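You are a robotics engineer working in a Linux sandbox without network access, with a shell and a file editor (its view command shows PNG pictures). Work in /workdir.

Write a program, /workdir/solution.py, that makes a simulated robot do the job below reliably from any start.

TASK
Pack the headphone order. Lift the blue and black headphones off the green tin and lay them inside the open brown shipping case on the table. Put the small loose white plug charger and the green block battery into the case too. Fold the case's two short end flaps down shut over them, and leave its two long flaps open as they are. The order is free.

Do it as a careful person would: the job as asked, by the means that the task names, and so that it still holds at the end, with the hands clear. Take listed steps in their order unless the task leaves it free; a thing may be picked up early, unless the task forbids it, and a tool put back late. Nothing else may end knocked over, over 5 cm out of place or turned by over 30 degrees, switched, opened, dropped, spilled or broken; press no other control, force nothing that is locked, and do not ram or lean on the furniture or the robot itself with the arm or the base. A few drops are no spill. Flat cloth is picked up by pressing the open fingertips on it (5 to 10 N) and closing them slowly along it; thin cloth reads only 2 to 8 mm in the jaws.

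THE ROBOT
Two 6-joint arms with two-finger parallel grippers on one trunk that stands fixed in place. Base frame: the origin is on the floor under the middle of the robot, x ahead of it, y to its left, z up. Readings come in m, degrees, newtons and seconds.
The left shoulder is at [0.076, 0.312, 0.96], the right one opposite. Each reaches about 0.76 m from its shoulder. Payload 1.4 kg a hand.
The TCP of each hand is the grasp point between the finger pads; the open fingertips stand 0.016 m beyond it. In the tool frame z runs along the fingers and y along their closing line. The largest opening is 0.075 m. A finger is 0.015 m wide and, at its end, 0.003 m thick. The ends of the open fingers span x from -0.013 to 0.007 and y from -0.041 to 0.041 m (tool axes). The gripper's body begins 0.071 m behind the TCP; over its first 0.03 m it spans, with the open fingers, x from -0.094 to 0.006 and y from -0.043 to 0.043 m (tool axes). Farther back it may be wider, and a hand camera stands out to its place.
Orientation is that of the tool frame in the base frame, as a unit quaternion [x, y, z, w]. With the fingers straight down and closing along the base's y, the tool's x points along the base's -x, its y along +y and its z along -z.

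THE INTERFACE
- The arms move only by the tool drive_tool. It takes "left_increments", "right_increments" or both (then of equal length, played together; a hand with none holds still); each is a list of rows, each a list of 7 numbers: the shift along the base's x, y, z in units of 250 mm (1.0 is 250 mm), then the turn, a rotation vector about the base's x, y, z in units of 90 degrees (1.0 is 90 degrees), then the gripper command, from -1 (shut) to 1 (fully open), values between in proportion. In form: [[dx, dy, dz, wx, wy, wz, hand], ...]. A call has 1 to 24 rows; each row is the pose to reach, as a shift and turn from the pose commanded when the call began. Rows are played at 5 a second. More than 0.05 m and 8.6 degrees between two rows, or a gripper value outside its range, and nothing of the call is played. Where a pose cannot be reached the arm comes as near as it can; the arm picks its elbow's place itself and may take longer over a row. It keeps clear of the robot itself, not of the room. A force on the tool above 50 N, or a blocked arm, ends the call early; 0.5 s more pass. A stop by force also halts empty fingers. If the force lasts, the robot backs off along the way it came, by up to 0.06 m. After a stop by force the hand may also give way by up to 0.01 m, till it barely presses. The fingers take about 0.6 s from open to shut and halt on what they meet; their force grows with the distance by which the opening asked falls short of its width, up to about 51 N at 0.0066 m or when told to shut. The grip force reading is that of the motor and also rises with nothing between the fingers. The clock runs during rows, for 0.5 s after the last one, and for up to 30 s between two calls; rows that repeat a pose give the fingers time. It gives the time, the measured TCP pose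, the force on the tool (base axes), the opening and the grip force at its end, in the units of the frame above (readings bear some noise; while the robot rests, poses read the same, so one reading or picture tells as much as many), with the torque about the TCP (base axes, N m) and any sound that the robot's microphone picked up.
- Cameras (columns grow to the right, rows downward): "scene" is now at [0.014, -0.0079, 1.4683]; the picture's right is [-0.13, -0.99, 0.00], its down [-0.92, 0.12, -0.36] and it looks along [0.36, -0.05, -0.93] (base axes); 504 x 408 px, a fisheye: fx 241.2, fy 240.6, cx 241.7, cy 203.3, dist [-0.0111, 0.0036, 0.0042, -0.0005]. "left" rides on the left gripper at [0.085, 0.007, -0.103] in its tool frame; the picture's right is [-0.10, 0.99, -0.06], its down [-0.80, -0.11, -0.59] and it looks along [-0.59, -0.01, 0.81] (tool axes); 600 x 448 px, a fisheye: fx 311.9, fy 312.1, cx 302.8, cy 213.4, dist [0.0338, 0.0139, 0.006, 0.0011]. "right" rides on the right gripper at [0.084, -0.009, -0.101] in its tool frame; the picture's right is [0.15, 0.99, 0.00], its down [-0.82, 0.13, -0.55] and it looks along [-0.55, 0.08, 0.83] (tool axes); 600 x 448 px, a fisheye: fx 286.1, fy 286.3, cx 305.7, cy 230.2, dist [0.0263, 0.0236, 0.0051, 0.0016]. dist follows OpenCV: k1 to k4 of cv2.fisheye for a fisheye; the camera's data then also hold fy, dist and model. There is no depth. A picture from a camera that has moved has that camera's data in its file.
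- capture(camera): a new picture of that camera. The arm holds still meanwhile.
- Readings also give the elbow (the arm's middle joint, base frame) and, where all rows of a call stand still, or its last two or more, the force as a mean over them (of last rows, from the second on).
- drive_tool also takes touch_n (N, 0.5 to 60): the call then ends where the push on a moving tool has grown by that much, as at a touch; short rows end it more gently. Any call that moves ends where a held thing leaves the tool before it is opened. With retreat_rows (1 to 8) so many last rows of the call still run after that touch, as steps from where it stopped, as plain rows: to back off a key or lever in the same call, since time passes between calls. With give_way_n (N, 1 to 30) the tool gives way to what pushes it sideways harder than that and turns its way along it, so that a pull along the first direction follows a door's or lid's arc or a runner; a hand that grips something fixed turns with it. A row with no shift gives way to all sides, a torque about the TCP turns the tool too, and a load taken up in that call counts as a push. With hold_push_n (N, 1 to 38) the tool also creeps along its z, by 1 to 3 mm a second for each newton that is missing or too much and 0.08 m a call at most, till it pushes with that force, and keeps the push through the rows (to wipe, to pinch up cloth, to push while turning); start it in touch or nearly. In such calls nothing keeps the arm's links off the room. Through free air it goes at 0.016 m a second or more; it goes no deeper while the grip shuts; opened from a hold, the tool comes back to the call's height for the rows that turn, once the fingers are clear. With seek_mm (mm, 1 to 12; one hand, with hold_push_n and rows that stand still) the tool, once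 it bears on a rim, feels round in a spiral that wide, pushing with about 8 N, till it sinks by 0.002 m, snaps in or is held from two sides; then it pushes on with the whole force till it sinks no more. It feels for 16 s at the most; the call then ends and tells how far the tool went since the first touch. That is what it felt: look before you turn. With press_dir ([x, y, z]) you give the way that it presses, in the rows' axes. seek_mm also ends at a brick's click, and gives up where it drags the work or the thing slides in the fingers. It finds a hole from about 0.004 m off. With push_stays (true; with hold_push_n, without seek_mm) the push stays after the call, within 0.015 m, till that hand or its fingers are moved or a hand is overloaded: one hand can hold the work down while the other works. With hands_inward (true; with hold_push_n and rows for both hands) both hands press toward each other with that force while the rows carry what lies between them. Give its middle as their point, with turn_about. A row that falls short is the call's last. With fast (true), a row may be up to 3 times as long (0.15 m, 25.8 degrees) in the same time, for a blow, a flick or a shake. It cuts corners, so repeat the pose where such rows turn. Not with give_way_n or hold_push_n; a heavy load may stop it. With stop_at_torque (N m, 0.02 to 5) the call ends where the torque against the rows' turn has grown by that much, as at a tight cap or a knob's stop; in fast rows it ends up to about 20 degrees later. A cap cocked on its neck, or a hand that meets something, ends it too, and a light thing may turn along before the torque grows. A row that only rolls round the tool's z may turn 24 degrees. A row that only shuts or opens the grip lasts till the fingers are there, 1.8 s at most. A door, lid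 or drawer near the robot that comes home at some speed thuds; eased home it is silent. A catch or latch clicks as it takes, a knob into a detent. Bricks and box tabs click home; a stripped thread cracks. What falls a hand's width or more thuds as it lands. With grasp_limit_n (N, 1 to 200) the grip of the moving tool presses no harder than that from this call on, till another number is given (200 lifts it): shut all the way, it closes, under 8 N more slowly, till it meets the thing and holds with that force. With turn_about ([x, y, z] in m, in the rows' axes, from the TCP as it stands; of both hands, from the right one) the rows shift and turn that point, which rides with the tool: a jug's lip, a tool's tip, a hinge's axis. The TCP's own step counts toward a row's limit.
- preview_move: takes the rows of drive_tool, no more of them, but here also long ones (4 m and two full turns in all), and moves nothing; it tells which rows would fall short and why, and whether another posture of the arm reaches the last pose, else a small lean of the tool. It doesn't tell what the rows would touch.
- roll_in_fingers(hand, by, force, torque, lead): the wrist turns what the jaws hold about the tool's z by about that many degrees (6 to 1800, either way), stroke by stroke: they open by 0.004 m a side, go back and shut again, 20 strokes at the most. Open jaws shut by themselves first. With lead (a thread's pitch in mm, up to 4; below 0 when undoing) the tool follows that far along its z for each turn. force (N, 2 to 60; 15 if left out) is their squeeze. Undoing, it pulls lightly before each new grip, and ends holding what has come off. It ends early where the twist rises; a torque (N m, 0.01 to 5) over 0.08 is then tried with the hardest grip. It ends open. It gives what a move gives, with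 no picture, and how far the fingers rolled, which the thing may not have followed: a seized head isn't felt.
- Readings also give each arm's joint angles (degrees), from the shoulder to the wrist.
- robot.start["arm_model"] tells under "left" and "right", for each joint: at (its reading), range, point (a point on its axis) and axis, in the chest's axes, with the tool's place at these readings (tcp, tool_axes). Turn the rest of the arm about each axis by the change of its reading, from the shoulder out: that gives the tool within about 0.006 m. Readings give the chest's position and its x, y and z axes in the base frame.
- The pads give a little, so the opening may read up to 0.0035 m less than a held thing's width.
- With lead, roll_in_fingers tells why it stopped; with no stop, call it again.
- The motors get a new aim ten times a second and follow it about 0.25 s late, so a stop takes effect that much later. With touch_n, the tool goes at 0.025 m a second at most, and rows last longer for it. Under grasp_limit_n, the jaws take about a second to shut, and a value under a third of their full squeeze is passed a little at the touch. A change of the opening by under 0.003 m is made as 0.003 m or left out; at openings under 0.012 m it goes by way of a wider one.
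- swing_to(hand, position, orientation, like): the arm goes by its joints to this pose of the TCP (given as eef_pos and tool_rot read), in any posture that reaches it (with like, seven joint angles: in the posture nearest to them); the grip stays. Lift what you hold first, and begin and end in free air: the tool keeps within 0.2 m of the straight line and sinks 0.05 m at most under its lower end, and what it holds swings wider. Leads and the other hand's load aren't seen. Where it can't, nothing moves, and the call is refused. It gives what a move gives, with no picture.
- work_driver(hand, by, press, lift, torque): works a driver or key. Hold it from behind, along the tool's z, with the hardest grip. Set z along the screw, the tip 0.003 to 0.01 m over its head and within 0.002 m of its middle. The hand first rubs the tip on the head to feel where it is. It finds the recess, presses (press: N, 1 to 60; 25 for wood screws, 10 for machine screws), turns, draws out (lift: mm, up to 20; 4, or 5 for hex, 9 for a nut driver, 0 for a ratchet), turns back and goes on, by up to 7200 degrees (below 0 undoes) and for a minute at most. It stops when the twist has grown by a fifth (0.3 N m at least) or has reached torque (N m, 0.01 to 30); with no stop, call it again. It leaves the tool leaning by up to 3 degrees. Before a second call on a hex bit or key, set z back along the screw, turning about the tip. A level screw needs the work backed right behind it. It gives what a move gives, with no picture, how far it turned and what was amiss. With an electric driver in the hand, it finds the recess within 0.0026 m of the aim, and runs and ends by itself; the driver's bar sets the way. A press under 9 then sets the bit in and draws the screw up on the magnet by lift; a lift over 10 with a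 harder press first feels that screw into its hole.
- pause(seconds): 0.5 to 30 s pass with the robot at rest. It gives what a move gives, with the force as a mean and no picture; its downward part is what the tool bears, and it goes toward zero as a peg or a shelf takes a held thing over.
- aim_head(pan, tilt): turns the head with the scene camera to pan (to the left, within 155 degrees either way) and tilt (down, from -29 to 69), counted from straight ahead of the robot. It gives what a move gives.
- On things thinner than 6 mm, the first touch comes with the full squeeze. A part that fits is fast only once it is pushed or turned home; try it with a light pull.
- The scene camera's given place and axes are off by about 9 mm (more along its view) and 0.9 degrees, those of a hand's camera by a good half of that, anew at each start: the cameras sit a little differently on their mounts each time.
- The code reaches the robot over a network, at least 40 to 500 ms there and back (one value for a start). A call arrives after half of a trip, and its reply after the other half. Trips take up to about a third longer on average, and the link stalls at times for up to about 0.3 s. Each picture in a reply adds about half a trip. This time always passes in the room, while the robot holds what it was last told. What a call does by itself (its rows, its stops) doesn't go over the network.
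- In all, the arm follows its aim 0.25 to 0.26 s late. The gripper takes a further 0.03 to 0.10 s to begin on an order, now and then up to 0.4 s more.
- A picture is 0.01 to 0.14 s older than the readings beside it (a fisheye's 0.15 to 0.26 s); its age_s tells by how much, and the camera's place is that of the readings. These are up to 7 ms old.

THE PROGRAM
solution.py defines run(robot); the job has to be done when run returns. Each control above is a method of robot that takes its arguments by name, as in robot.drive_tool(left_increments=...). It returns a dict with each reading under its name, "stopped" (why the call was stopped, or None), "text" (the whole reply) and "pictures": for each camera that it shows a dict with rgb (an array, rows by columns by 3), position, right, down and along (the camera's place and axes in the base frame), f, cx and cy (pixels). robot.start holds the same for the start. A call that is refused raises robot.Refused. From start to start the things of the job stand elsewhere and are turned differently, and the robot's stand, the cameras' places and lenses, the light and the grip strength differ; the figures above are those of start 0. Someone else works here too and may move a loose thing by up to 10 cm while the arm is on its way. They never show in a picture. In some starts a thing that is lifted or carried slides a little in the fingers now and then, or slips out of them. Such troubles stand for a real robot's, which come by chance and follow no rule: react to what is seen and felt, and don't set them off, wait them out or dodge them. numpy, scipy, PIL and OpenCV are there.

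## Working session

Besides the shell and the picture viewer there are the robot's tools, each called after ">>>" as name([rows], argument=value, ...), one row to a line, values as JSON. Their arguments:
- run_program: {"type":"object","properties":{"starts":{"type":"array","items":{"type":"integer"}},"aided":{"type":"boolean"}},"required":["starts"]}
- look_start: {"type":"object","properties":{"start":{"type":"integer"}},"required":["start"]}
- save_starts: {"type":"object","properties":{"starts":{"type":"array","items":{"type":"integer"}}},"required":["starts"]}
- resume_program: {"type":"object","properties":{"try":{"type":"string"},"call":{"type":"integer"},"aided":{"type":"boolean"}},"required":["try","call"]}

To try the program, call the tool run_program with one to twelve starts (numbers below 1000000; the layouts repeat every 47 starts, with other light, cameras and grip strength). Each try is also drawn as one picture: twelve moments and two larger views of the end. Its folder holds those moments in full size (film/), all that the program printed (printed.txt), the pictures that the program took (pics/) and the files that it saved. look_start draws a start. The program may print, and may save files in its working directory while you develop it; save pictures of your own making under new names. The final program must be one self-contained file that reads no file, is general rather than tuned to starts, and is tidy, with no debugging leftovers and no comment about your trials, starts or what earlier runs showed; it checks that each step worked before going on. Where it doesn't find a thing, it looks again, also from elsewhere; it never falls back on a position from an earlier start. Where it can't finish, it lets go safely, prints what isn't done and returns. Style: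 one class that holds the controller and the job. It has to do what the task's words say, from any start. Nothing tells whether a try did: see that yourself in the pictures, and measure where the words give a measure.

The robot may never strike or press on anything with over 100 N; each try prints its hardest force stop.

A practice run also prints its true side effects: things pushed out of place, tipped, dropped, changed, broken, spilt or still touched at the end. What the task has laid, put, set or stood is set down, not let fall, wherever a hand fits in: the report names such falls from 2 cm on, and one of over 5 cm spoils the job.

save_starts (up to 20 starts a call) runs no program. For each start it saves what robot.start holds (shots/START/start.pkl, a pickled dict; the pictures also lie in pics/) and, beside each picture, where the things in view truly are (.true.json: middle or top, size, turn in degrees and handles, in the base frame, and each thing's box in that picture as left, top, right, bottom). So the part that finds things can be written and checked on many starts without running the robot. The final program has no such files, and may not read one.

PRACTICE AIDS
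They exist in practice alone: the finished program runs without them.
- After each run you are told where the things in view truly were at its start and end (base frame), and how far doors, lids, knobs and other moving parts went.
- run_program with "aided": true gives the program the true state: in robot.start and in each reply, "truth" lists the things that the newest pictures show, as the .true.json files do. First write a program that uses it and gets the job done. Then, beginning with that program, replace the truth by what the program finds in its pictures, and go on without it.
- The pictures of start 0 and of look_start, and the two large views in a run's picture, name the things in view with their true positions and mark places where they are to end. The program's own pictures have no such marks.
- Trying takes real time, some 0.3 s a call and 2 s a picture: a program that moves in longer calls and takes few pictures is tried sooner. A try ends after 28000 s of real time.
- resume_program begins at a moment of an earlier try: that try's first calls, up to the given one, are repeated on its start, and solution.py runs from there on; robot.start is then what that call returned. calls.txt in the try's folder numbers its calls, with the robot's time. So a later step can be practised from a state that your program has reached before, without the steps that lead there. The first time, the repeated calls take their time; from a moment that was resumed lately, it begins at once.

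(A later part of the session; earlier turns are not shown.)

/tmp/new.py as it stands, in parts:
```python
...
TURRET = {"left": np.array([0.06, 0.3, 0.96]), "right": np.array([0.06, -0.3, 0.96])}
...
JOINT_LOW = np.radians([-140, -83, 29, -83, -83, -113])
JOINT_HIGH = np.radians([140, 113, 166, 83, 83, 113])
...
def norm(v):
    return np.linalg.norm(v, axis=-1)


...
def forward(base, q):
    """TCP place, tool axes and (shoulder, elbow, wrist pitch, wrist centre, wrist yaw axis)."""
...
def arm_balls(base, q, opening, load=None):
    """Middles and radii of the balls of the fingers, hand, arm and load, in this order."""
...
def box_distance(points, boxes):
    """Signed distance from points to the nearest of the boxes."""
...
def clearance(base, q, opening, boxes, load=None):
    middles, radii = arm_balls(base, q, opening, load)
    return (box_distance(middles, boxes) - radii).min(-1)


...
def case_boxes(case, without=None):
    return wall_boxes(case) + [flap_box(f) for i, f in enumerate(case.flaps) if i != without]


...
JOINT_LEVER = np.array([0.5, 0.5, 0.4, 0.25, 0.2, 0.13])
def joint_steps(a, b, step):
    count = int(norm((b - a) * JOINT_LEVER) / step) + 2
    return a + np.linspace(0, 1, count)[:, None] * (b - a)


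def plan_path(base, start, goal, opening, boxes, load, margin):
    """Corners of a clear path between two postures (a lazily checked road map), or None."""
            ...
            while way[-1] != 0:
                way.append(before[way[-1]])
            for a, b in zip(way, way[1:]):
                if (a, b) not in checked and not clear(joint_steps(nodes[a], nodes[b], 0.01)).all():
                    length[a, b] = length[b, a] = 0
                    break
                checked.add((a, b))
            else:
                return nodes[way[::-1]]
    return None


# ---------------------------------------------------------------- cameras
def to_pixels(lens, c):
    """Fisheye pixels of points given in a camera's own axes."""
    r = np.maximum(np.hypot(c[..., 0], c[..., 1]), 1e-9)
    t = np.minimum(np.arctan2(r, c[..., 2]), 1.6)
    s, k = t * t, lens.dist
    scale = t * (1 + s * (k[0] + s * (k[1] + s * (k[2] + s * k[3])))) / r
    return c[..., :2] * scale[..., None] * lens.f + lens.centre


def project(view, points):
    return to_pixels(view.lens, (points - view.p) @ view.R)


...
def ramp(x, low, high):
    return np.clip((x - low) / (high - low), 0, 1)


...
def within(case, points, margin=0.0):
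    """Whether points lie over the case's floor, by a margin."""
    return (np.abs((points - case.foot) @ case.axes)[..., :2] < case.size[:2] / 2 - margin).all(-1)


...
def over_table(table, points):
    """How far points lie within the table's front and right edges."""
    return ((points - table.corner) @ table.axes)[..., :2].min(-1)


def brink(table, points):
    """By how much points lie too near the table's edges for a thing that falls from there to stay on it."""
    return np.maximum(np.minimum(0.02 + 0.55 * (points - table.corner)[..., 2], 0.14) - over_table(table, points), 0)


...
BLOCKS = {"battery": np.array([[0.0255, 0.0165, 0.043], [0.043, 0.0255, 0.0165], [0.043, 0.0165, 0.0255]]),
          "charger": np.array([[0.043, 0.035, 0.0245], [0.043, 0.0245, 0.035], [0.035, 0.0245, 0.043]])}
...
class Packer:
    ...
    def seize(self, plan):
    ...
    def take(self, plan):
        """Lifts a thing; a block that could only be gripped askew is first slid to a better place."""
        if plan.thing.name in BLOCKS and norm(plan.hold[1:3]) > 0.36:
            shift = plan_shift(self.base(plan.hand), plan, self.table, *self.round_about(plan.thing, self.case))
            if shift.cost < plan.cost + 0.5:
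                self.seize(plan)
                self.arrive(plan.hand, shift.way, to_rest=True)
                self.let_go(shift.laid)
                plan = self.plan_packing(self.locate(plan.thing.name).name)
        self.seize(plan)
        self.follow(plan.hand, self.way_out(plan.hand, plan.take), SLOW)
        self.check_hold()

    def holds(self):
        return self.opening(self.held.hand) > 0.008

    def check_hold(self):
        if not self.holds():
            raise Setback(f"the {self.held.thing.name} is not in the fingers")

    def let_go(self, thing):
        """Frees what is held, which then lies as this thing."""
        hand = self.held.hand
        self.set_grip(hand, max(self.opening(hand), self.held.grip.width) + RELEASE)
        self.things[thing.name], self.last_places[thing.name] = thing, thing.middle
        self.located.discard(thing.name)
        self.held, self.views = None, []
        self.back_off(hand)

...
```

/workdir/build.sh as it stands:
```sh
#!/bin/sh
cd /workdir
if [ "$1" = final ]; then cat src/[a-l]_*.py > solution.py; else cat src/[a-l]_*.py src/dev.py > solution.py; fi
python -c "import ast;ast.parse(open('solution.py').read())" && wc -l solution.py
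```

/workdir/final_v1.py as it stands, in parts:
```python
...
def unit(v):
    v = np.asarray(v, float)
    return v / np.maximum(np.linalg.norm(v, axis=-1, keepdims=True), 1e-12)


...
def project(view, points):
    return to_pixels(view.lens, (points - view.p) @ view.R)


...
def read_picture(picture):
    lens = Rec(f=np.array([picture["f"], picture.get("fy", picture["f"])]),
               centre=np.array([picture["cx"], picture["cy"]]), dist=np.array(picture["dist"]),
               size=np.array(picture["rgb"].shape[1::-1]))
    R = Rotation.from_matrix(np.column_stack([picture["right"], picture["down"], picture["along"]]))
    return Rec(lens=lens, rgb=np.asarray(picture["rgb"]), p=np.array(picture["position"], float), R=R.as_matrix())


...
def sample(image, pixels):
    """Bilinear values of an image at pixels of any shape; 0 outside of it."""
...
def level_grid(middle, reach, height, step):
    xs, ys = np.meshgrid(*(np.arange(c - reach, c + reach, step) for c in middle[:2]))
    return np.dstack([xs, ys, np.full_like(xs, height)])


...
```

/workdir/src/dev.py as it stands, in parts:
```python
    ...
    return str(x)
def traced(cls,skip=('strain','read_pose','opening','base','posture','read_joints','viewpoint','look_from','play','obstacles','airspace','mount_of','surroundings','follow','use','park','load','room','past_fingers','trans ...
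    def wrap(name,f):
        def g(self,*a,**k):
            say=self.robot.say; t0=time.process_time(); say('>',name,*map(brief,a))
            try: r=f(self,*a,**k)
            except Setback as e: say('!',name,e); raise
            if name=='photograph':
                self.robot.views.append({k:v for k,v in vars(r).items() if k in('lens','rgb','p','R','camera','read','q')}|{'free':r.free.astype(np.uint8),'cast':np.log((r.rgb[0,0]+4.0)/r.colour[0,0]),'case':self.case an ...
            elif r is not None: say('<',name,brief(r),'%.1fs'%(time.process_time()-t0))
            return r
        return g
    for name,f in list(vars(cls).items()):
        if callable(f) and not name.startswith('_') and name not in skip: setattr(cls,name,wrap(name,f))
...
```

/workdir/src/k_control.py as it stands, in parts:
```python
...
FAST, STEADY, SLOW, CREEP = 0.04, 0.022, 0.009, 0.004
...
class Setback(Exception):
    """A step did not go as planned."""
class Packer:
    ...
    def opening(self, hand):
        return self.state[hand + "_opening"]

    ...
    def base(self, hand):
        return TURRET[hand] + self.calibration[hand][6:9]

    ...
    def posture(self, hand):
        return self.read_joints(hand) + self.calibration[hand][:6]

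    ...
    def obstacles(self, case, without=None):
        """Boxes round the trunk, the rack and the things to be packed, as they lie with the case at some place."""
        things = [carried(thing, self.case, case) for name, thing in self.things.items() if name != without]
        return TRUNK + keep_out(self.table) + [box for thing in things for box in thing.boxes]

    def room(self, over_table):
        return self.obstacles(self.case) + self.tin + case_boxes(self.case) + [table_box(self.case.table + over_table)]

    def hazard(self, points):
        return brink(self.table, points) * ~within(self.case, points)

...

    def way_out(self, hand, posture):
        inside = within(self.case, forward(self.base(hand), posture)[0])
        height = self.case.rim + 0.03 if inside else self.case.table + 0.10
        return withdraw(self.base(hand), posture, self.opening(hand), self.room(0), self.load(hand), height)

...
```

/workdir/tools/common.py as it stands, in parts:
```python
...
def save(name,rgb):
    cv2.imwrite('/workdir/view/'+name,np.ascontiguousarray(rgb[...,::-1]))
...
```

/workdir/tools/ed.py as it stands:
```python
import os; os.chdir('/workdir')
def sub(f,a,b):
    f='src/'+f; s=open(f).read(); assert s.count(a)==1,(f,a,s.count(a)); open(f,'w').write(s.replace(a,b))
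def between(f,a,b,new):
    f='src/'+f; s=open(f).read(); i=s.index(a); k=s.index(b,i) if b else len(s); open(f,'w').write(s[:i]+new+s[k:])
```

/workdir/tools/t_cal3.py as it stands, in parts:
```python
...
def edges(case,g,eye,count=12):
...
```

```bash
cd /workdir && python - <<'E'
exec(open('/workdir/tools/ed.py').read())
sub('b_geom.py','''                return nodes[way[::-1]]
    return None
''','''                return nodes[way[::-1]]
    return None


def improve_path(way, toll, count=9):
    """Corners of a path with the same ends, closer together at its start, along which less toll adds up."""
    along = np.r_[0, np.cumsum(norm(np.diff(way, axis=0) * JOINT_LEVER))]
    way = np.column_stack([np.interp(along[-1] * np.linspace(0, 1, count) ** 1.5, along, joint) for joint in way.T])
    rng, parts = np.random.default_rng(0), np.linspace(1 / 12, 11 / 12, 6)[:, None, None, None]
    for spread in np.geomspace(0.03, 0.008, 12):
        for k in range(count - 2, 0, -1):
            noise = rng.normal(0, spread, (80, 6)) * np.linspace(0, 1, 80)[:, None] / JOINT_LEVER
            corners = np.clip(way[k] + noise, JOINT_LOW, JOINT_HIGH)
            legs = way[[k - 1, k + 1], None] - corners
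            way[k] = corners[(toll(corners + parts * legs) * norm(legs * JOINT_LEVER) ** 1.1).sum((0, 1)).argmin()]
    return way
''')
between('k_control.py','''    def hazard(self, points):''','''    def way_out(self''','''    def route(self, hand, start, goal):
        """A way through free air, high over the table."""
        load = self.load(hand)
        for margin in (0.035, 0.02) if load is None else (0.06, 0.035, 0.02):
            way = plan_path(self.base(hand), start, goal, self.opening(hand), self.room(0.06), load, margin)
            if way is not None:
                return way[1:]
        raise Setback(f"there is no free way for the {hand} arm")

    def travel(self, hand, goal):
        self.trim[hand] = np.zeros(6)
        self.follow(hand, self.route(hand, self.posture(hand), goal), FAST if self.load(hand) is None else STEADY)

''')
sub('l_job.py','''        self.seize(plan)
        self.follow(plan.hand, self.way_out(plan.hand, plan.take), SLOW)
        self.check_hold()
''','''        self.seize(plan)
        lift = self.way_out(plan.hand, plan.take)
        if plan.thing.name in BLOCKS:
            self.carry_inward(plan, lift)
        else:
            self.follow(plan.hand, lift, SLOW)
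        self.check_hold()

    def carry_inward(self, plan, lift):
        """Begins a lift and goes on to above the case, keeping the held block away from the table's edges."""
        def toll(q):
            middles, radii = arm_balls(self.base(hand), q, self.opening(hand), plan.load)
            gap, height = (box_distance(middles, boxes) - radii).min(-1), (middles[..., 2] - radii).min(-1)
            return (1 + np.exp((0.055 - gap) / 0.012) + np.exp((self.case.table + 0.1 - height) / 0.03)
                    + 60 * brink(self.table, middles[..., 0, :]) * ~within(self.case, middles[..., 0, :]))

        hand, boxes = plan.hand, self.room(0)
        onward = self.route(hand, lift[-1], self.way_out(hand, plan.lay)[-1])
        way = np.vstack([lift[:2], improve_path(np.vstack([lift[2:], onward]), toll)])
        self.follow(hand, way[:6], SLOW)
        self.check_hold()
        self.follow(hand, way[6:], STEADY)
''')
E
./build.sh final; cp solution.py /tmp/new.py; cp final_v1.py solution.py
cat > tools/t_carry2.py <<'E'
import os; os.environ['OPENBLAS_NUM_THREADS']='1'
import sys,pickle,glob,time
exec(open(sys.argv[1]).read())
tot={n:[] for n in BLOCKS}
for run_,state,plan in pickle.load(open('carry.pkl','rb')):
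    if plan.thing.name=='headphones': continue
    s=Packer.__new__(Packer); vars(s).update(state); s.held=plan; h=plan.hand; s.trim={}
    s.opening=lambda hand: plan.grip.width; Q=[plan.take]; P=[]; S=[]
    s.posture=lambda hand: Q[-1]
    def follow(hand,way,speed):
        for b in way:
            q=joint_steps(Q[-1],b,0.002); Q.extend(q[1:]); P.extend([norm((q[1]-q[0])*JOINT_LEVER)/speed]*(len(q)-1)); S.extend([speed]*(len(q)-1))
    s.follow=follow
    t0=time.process_time()
    if hasattr(s,'carry_inward'): s.carry_inward(plan,s.way_out(h,plan.take))
    else: follow(h,s.way_out(h,plan.take)[1:],SLOW); s.travel(h,s.way_out(h,plan.lay)[-1])
    t=time.process_time()-t0
    A=np.array(Q); p=forward(TURRET[h],A[1:])[0]; o=over_table(s.table,p); z=p[:,2]-s.case.table; S=np.array(S)
    risk=(ramp(o,0.01+0.5*z,0)*~within(s.case,p,-0.05)*P).sum()
    g=clearance(TURRET[h],A[1:],plan.grip.width,case_boxes(s.case)+s.obstacles(s.case),plan.load)
    tot[plan.thing.name].append([risk,sum(P),100*o.min(),100*g[z>0.1].min(),100*g[S>SLOW].min(),100*(g.min()-min(g[0],0.03)),100*z[S==SLOW].max(),100*norm((p-p[0])[z<0.08,:2]).max(),t])
np.set_printoptions(precision=1,suppress=True,linewidth=200)
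print('risk rows omin gap>10cm gap@steady lift-gap-loss z@slow-end drift<8cm time')
for n,x in tot.items(): print(n,len(x),'\n mean',np.mean(x,0),'\n min ',np.min(x,0),'\n max ',np.max(x,0))
E
(python tools/t_carry2.py final_v1.py > /tmp/a.txt &  python tools/t_carry2.py /tmp/new.py > /tmp/b.txt; wait); cat /tmp/a.txt /tmp/b.txt
```

```text
2057 solution.py
risk rows omin gap>10cm gap@steady lift-gap-loss z@slow-end drift<8cm time
battery 34 
 mean [24.2 74.3  1.   5.4  6.  -0.1 14.5  2.9  0.1] 
 min  [ 5.8 58.3 -3.2  4.1  4.5 -0.8 13.4  0.   0.1] 
 max  [ 54.3 115.7   6.3   6.4   6.9   2.9  18.8   5.7   0.2]
charger 28 
 mean [23.4 64.9 -1.1  5.3  5.6 -0.2 13.   2.6  0.1] 
 min  [ 5.3 45.8 -8.1  4.2  4.4 -1.1 12.6  0.   0.1] 
 max  [43.4 85.9  4.4  6.2  6.5  2.  15.5  6.1  0.7]
risk rows omin gap>10cm gap@steady lift-gap-loss z@slow-end drift<8cm time
battery 34 
 mean [ 9.2 59.4  3.1  4.4  4.8 -0.1 19.9  3.9  0.8] 
 min  [ 0.6 37.5 -1.8  3.4  3.5 -0.9 13.2  0.8  0.7] 
 max  [ 23.3 100.    6.4   5.9   5.9   2.9  27.   12.2   0.9]
charger 28 
 mean [11.4 52.9  1.5  4.5  4.8 -0.3 18.1  4.   0.8] 
 min  [ 0.  36.4 -4.3  3.8  3.8 -1.2 12.1  1.3  0.7] 
 max  [26.7 74.   6.8  5.1  5.7  2.  24.   7.9  1.3]
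```

```bash
cd /workdir && sed -i "s/'refit_case','is_last')/'refit_case','is_last','route')/" src/dev.py && ./build.sh
```

```text
2144 solution.py
```

>>> run_program(starts=[205,79,80,81,82,83], aided=true)

```text
start 205: the program ran to its end; ended at 410 s after 190 calls; force stops 0; side effects: none; picture: runs/030_start205/film.png
truly, at the start (base frame, m): headphones middle [0.709, 0.228, 0.795], turned -94.0 degrees; case top [0.566, -0.033, 0.716], turned 163.0 degrees; plug charger middle [0.463, -0.285, 0.721], turned 11.0 degrees; empty shipping case middle [0.566, -0.033, 0.763], turned 163.0 degrees; empty shipping case right flap middle [0.389, 0.02, 0.854], turned to 47.9 degrees (shut -90.0, open 60.0); empty shipping case left flap middle [0.716, -0.078, 0.871], turned to 15.0 degrees (shut -90.0, open 60.0); empty shipping case back flap middle [0.522, -0.181, 0.86], turned to 45.0 degrees (shut -90.0, open 60.0)
truly, at the end (base frame, m): headphones middle [0.598, -0.045, 0.75], turned -125.0 degrees; case top [0.566, -0.033, 0.716], turned 163.0 degrees; plug charger middle [0.547, -0.016, 0.727], turned 133.0 degrees; empty shipping case middle [0.566, -0.033, 0.763], turned 163.0 degrees; block battery middle [0.615, -0.063, 0.739], turned -91.0 degrees; empty shipping case right flap middle [0.484, -0.009, 0.815], turned to -90.0 degrees (shut -90.0, open 60.0); empty shipping case left flap middle [0.647, -0.057, 0.815], turned to -90.0 degrees (shut -90.0, open 60.0)
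truly, parts that move: empty shipping case right flap turns from -90 (shut) to 60 (open) degrees: 47.9 at the start, -90 to 48.2 on the way, -90 at the end; empty shipping case left flap turns from -90 (shut) to 60 (open) degrees: 15 at the start, -90 to 15.1 on the way, -90 at the end; empty shipping case back flap turns from -90 (shut) to 60 (open) degrees: 45 at the start, 45 to 45.7 on the way, 45.7 at the end; empty shipping case front flap turns from -90 (shut) to 60 (open) degrees: 45 at the start, 45 to 45.2 on the way, 45.2 at the end; music player play button slides from 0 (shut) to 1 (open) mm: -0 at the start, -0 to -0 on the way, -0 at the end; music player minus button slides from 0 (shut) to 1 (open) mm: -0 at the start, -0 to -0 on the way, -0 at the end; music player plus button slides from 0 (shut) to 1 (open) mm: -0 at the start, -0 to -0 on the way, -0 at the end; spray bottle trigger turns from 0 (shut) to 20 (open) degrees: -0 at the start, -0 to -0 on the way, -0 at the end
The order is packed and the end flaps are shut.

start 79: the program ran to its end; ended at 522 s after 241 calls; force stops 0; side effects: none; picture: runs/030_start79/film.png
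truly, at the start (base frame, m): headphones middle [0.574, 0.347, 0.793], turned -91.0 degrees; case top [0.558, 0.081, 0.714], turned -72.0 degrees; plug charger middle [0.528, -0.224, 0.719], turned 70.0 degrees; empty shipping case middle [0.558, 0.081, 0.761], turned -72.0 degrees; block battery middle [0.432, -0.216, 0.731], turned -54.0 degrees; empty shipping case right flap middle [0.614, -0.092, 0.854], turned to 44.3 degrees (shut -90.0, open 60.0); empty shipping case left flap middle [0.505, 0.245, 0.86], turned to 33.9 degrees (shut -90.0, open 60.0); empty shipping case front flap middle [0.412, 0.033, 0.858], turned to 45.0 degrees (shut -90.0, open 60.0); biscuit tin lid middle [0.573, 0.347, 0.753], turned -91.0 degrees
truly, at the end (base frame, m): headphones middle [0.569, 0.091, 0.748], turned -14.0 degrees; case top [0.558, 0.081, 0.714], turned -72.0 degrees; plug charger middle [0.581, 0.097, 0.725], turned -58.0 degrees; empty shipping case middle [0.558, 0.081, 0.761], turned -72.0 degrees; block battery middle [0.541, 0.03, 0.737], turned -100.0 degrees; empty shipping case right flap middle [0.585, 0.0, 0.813], turned to -90.0 degrees (shut -90.0, open 60.0); empty shipping case left flap middle [0.532, 0.161, 0.813], turned to -90.0 degrees (shut -90.0, open 60.0)
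truly, parts that move: empty shipping case right flap turns from -90 (shut) to 60 (open) degrees: 44.3 at the start, -90 to 44.4 on the way, -90 at the end; empty shipping case left flap turns from -90 (shut) to 60 (open) degrees: 33.9 at the start, -90 to 34.3 on the way, -90 at the end; empty shipping case front flap turns from -90 (shut) to 60 (open) degrees: 45 at the start, 45 to 45.5 on the way, 45.5 at the end; empty shipping case back flap turns from -90 (shut) to 60 (open) degrees: 45.1 at the start, 45.1 to 46 on the way, 46 at the end; music player minus button slides from 0 (shut) to 1 (open) mm: -0 at the start, -0 to -0 on the way, -0 at the end; music player plus button slides from 0 (shut) to 1 (open) mm: -0 at the start, -0 to -0 on the way, -0 at the end; music player play button slides from 0 (shut) to 1 (open) mm: -0 at the start, -0 to -0 on the way, -0 at the end; sound meter hold button slides from 0 (shut) to 1 (open) mm: -0 at the start, -0 to -0 on the way, -0 at the end
The order is packed and the end flaps are shut.

start 80: the program ran to its end; ended at 510 s after 227 calls; force stops 0; side effects: none; picture: runs/030_start80/film.png
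truly, at the start (base frame, m): headphones middle [0.605, 0.332, 0.803], turned -96.0 degrees; case top [0.546, 0.053, 0.724], turned -7.0 degrees; plug charger middle [0.495, -0.225, 0.73], turned -4.0 degrees; empty shipping case middle [0.546, 0.053, 0.771], turned -7.0 degrees; block battery middle [0.402, -0.285, 0.741], turned 99.0 degrees; empty shipping case right flap middle [0.727, 0.032, 0.864], turned to 44.7 degrees (shut -90.0, open 60.0); empty shipping case left flap middle [0.377, 0.073, 0.874], turned to 28.2 degrees (shut -90.0, open 60.0); empty shipping case front flap middle [0.528, -0.1, 0.868], turned to 45.1 degrees (shut -90.0, open 60.0); empty shipping case back flap middle [0.564, 0.206, 0.868], turned to 45.1 degrees (shut -90.0, open 60.0); biscuit tin lid middle [0.605, 0.332, 0.763], turned -96.0 degrees; biscuit tin middle [0.605, 0.332, 0.742], turned -96.0 degrees
truly, at the end (base frame, m): headphones middle [0.582, 0.05, 0.758], turned -24.0 degrees; case top [0.547, 0.051, 0.724], turned -10.0 degrees; plug charger middle [0.581, 0.082, 0.735], turned 35.0 degrees; empty shipping case middle [0.547, 0.051, 0.771], turned -10.0 degrees; block battery middle [0.558, 0.005, 0.747], turned -36.0 degrees; empty shipping case right flap middle [0.631, 0.037, 0.823], turned to -90.0 degrees (shut -90.0, open 60.0); empty shipping case left flap middle [0.463, 0.065, 0.823], turned to -90.0 degrees (shut -90.0, open 60.0)
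truly, parts that move: empty shipping case right flap turns from -90 (shut) to 60 (open) degrees: 44.7 at the start, -90 to 45.9 on the way, -90 at the end; empty shipping case left flap turns from -90 (shut) to 60 (open) degrees: 28.2 at the start, -90 to 29.2 on the way, -90 at the end; empty shipping case front flap turns from -90 (shut) to 60 (open) degrees: 45.1 at the start, 45.1 to 47.1 on the way, 47.1 at the end; empty shipping case back flap turns from -90 (shut) to 60 (open) degrees: 45.1 at the start, 45.1 to 46.7 on the way, 46.7 at the end; music player plus button slides from 0 (shut) to 1 (open) mm: -0 at the start, -0 to -0 on the way, -0 at the end; music player play button slides from 0 (shut) to 1 (open) mm: -0 at the start, -0 to -0 on the way, -0 at the end; music player minus button slides from 0 (shut) to 1 (open) mm: -0 at the start, -0 to -0 on the way, -0 at the end; spray bottle trigger turns from 0 (shut) to 20 (open) degrees: -0 at the start, -0 to -0 on the way, -0 at the end
The order is packed and the end flaps are shut.

start 81: the program ran to its end; ended at 484 s after 232 calls; force stops 0; side effects: none; picture: runs/030_start81/film.png
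truly, at the start (base frame, m): headphones middle [0.598, 0.289, 0.825], turned -109.0 degrees; case top [0.599, -0.008, 0.745], turned -19.0 degrees; plug charger middle [0.547, -0.236, 0.752], turned 51.0 degrees; empty shipping case middle [0.599, -0.008, 0.792], turned -19.0 degrees; block battery middle [0.391, -0.228, 0.763], turned 53.0 degrees; empty shipping case right flap middle [0.773, -0.068, 0.885], turned to 46.4 degrees (shut -90.0, open 60.0); empty shipping case left flap middle [0.428, 0.051, 0.889], turned to 41.2 degrees (shut -90.0, open 60.0); empty shipping case front flap middle [0.548, -0.155, 0.89], turned to 45.1 degrees (shut -90.0, open 60.0); biscuit tin lid middle [0.597, 0.289, 0.785], turned -109.0 degrees; biscuit tin middle [0.597, 0.289, 0.764], turned -109.0 degrees; empty shipping case back flap middle [0.649, 0.138, 0.89], turned to 45.1 degrees (shut -90.0, open 60.0); music player middle [0.688, 0.554, 0.747], turned -2.0 degrees; black speaker middle [0.803, 0.368, 0.765], turned -77.0 degrees; audio lead jack plug middle [0.689, 0.605, 0.747], turned 178.0 degrees
truly, at the end (base frame, m): headphones middle [0.613, -0.006, 0.78], turned -5.0 degrees; case top [0.601, -0.007, 0.745], turned -19.0 degrees; plug charger middle [0.61, -0.044, 0.758], turned -69.0 degrees; empty shipping case middle [0.601, -0.007, 0.792], turned -19.0 degrees; block battery middle [0.624, 0.018, 0.769], turned 25.0 degrees; empty shipping case right flap middle [0.682, -0.035, 0.845], turned to -90.0 degrees (shut -90.0, open 60.0); empty shipping case left flap middle [0.52, 0.02, 0.845], turned to -90.0 degrees (shut -90.0, open 60.0)
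truly, parts that move: empty shipping case right flap turns from -90 (shut) to 60 (open) degrees: 46.4 at the start, -90 to 46.6 on the way, -90 at the end; empty shipping case left flap turns from -90 (shut) to 60 (open) degrees: 41.2 at the start, -90 to 42.2 on the way, -90 at the end; empty shipping case front flap turns from -90 (shut) to 60 (open) degrees: 45.1 at the start, 45.1 to 45.9 on the way, 45.9 at the end; empty shipping case back flap turns from -90 (shut) to 60 (open) degrees: 45.1 at the start, 45.1 to 45.9 on the way, 45.9 at the end; music player minus button slides from 0 (shut) to 1 (open) mm: -0 at the start, -0 to -0 on the way, -0 at the end; music player plus button slides from 0 (shut) to 1 (open) mm: -0 at the start, -0 to -0 on the way, -0 at the end; music player play button slides from 0 (shut) to 1 (open) mm: -0 at the start, -0 to -0 on the way, -0 at the end; spray bottle trigger turns from 0 (shut) to 20 (open) degrees: -0 at the start, -0 to -0 on the way, -0 at the end
The order is packed and the end flaps are shut.

start 82: the program ran to its end; ended at 460 s after 200 calls; force stops 0; side effects: none; picture: runs/030_start82/film.png
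truly, at the start (base frame, m): headphones middle [0.546, 0.363, 0.822], turned -86.0 degrees; case top [0.567, 0.033, 0.743], turned -111.0 degrees; plug charger middle [0.454, -0.296, 0.749], turned -71.0 degrees; empty shipping case middle [0.567, 0.033, 0.79], turned -111.0 degrees; block battery middle [0.499, -0.21, 0.761], turned -160.0 degrees; empty shipping case right flap middle [0.502, -0.143, 0.879], turned to 50.9 degrees (shut -90.0, open 60.0); empty shipping case left flap middle [0.634, 0.21, 0.877], turned to 53.9 degrees (shut -90.0, open 60.0); biscuit tin lid middle [0.545, 0.363, 0.782], turned -86.0 degrees; biscuit tin middle [0.545, 0.363, 0.762], turned -86.0 degrees; music player play button middle [0.618, 0.613, 0.752], slid to -0.0 (shut 0.0, open 0.001); pine board middle [0.415, 0.827, 0.747], turned -89.0 degrees; music player middle [0.618, 0.625, 0.744], turned 1.0 degrees; empty shipping case front flap middle [0.422, 0.087, 0.887], turned to 45.1 degrees (shut -90.0, open 60.0); audio lead middle [0.636, 0.75, 0.743]; empty shipping case back flap middle [0.712, -0.022, 0.887], turned to 45.1 degrees (shut -90.0, open 60.0); audio lead speaker plug middle [0.733, 0.475, 0.774], turned -165.0 degrees
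truly, at the end (base frame, m): headphones middle [0.592, 0.042, 0.777], turned -14.0 degrees; case top [0.566, 0.03, 0.743], turned -111.0 degrees; plug charger middle [0.574, -0.054, 0.754], turned 124.0 degrees; empty shipping case middle [0.566, 0.03, 0.79], turned -111.0 degrees; block battery middle [0.6, 0.067, 0.766], turned 166.0 degrees; empty shipping case right flap middle [0.536, -0.05, 0.843], turned to -90.0 degrees (shut -90.0, open 60.0); empty shipping case left flap middle [0.596, 0.11, 0.843], turned to -90.0 degrees (shut -90.0, open 60.0)
truly, parts that move: empty shipping case right flap turns from -90 (shut) to 60 (open) degrees: 50.9 at the start, -90 to 51.3 on the way, -90 at the end; empty shipping case left flap turns from -90 (shut) to 60 (open) degrees: 53.9 at the start, -90 to 54 on the way, -90 at the end; music player play button slides from 0 (shut) to 1 (open) mm: -0 at the start, -0 to -0 on the way, -0 at the end; empty shipping case front flap turns from -90 (shut) to 60 (open) degrees: 45.1 at the start, 45.1 to 45.8 on the way, 45.8 at the end; empty shipping case back flap turns from -90 (shut) to 60 (open) degrees: 45.1 at the start, 45.1 to 45.8 on the way, 45.8 at the end; sound meter hold button slides from 0 (shut) to 1 (open) mm: -0 at the start, -0 to -0 on the way, -0 at the end; sound meter power button slides from 0 (shut) to 1 (open) mm: -0 at the start, -0 to -0 on the way, -0 at the end; black speaker card slot slides from 0 (shut) to 0 (open) mm: 0 at the start, 0 to 0 on the way, 0 at the end
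The order is packed and the end flaps are shut.

start 83: the program ran to its end; ended at 455 s after 225 calls; force stops 0; side effects: none; picture: runs/030_start83/film.png
truly, at the start (base frame, m): headphones middle [0.553, 0.401, 0.906], turned -78.0 degrees; case top [0.519, 0.03, 0.813], turned -62.0 degrees; plug charger middle [0.469, -0.253, 0.82], turned -110.0 degrees; empty shipping case middle [0.519, 0.03, 0.868], turned -62.0 degrees; block battery middle [0.391, -0.274, 0.832], turned -164.0 degrees; empty shipping case right flap middle [0.608, -0.136, 0.992], turned to 19.5 degrees (shut -90.0, open 60.0); empty shipping case left flap middle [0.43, 0.196, 0.993], turned to 18.7 degrees (shut -90.0, open 60.0); biscuit tin lid middle [0.552, 0.401, 0.859], turned -78.0 degrees; empty shipping case front flap middle [0.36, -0.055, 0.981], turned to 45.1 degrees (shut -90.0, open 60.0); biscuit tin middle [0.552, 0.401, 0.835], turned -78.0 degrees; music player middle [0.59, 0.694, 0.814], turned 5.0 degrees; pine board middle [0.352, 0.896, 0.817], turned -85.0 degrees; black speaker middle [0.741, 0.505, 0.834], turned -70.0 degrees; audio lead middle [0.62, 0.841, 0.813]
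truly, at the end (base frame, m): headphones middle [0.564, 0.008, 0.853], turned -98.0 degrees; case top [0.519, 0.03, 0.813], turned -62.0 degrees; plug charger middle [0.572, 0.016, 0.826], turned -118.0 degrees; empty shipping case middle [0.519, 0.03, 0.868], turned -62.0 degrees; block battery middle [0.481, 0.019, 0.839], turned -74.0 degrees; empty shipping case right flap middle [0.566, -0.057, 0.929], turned to -90.0 degrees (shut -90.0, open 60.0); empty shipping case left flap middle [0.472, 0.118, 0.929], turned to -90.0 degrees (shut -90.0, open 60.0)
truly, parts that move: empty shipping case right flap turns from -90 (shut) to 60 (open) degrees: 19.5 at the start, -90 to 19.5 on the way, -90 at the end; empty shipping case left flap turns from -90 (shut) to 60 (open) degrees: 18.7 at the start, -90 to 18.7 on the way, -90 at the end; empty shipping case front flap turns from -90 (shut) to 60 (open) degrees: 45.1 at the start, 45.1 to 45.6 on the way, 45.6 at the end; empty shipping case back flap turns from -90 (shut) to 60 (open) degrees: 45.2 at the start, 45.2 to 45.7 on the way, 45.7 at the end; music player play button slides from 0 (shut) to 1 (open) mm: -0 at the start, -0 to -0 on the way, -0 at the end; music player minus button slides from 0 (shut) to 1 (open) mm: -0 at the start, -0 to -0 on the way, -0 at the end; music player plus button slides from 0 (shut) to 1 (open) mm: -0 at the start, -0 to -0 on the way, -0 at the end
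Setback: the fingers missed the charger.
The order is packed and the end flaps are shut.
```

```bash
cd /workdir && grep -c "cannot be seen" runs/0{18,19,20,21,22,23,24,25,26}_start*/printed.txt 2>/dev/null | grep -v ':0' | tr '\n' ' '; ls -d runs/0{18,19,20,21,22,23,24,25,26}_start* | wc -l; cat > tools/t_moved.py <<'E'
import json,sys,glob
sys.path.insert(0,'/workdir')
from final_v1 import *
from PIL import Image
rows=[]
for run_,P in (('200',[0.584,-0.277,0.816]),('204',[0.496,-0.368,0.816]),('201',[0.5,-0.22,0.725]),('203',[0.43,-0.32,0.73])):
    ims=[]
    for f in sorted(glob.glob(f'runs/027_start{run_}/pics/*_right.json')):
        d=json.load(open(f)); d['rgb']=np.array(Image.open(f[:-4]+'png').convert('RGB')); v=read_picture(d)
        if norm(v.p-P)>0.4 or unit(P-v.p)@v.R[:,2]<0.75: continue
        g=level_grid(np.array(P),0.16,P[2],0.002)[:160,:160].transpose(1,0,2)[::-1,::-1]
        im=np.ascontiguousarray(sample(v.rgb,project(v,g))); cv2.putText(im,run_+' '+f.split('/')[-1][:3],(2,12),0,0.4,(255,0,0),1); ims.append(im)
    ims=(ims+[np.zeros((160,160,3),np.uint8)]*10)[:10]; rows.append(np.hstack(ims))
Image.fromarray(np.vstack(rows)).save('/tmp/moved.png')
E
python tools/t_moved.py
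```

```text
runs/018_start26/printed.txt:1 runs/018_start34/printed.txt:1 runs/023_start60/printed.txt:1 runs/023_start63/printed.txt:1 runs/024_start63/printed.txt:1 runs/025_start70/printed.txt:1 runs/026_start78/printed.txt:1 44
```

View /tmp/moved.png

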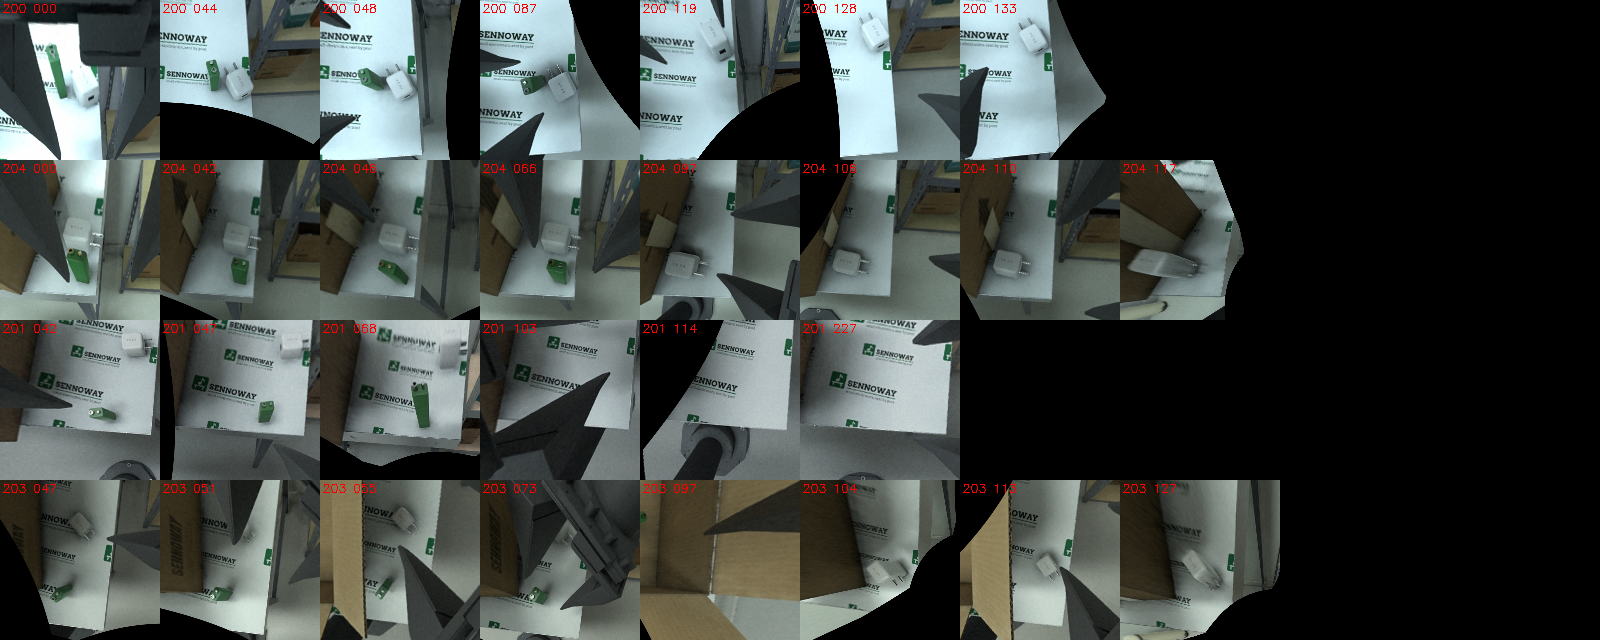

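```bash
cd /workdir && ./build.sh final && awk 'length>120' solution.py; cp solution.py final_v2.py
```

```text
2057 solution.py
```

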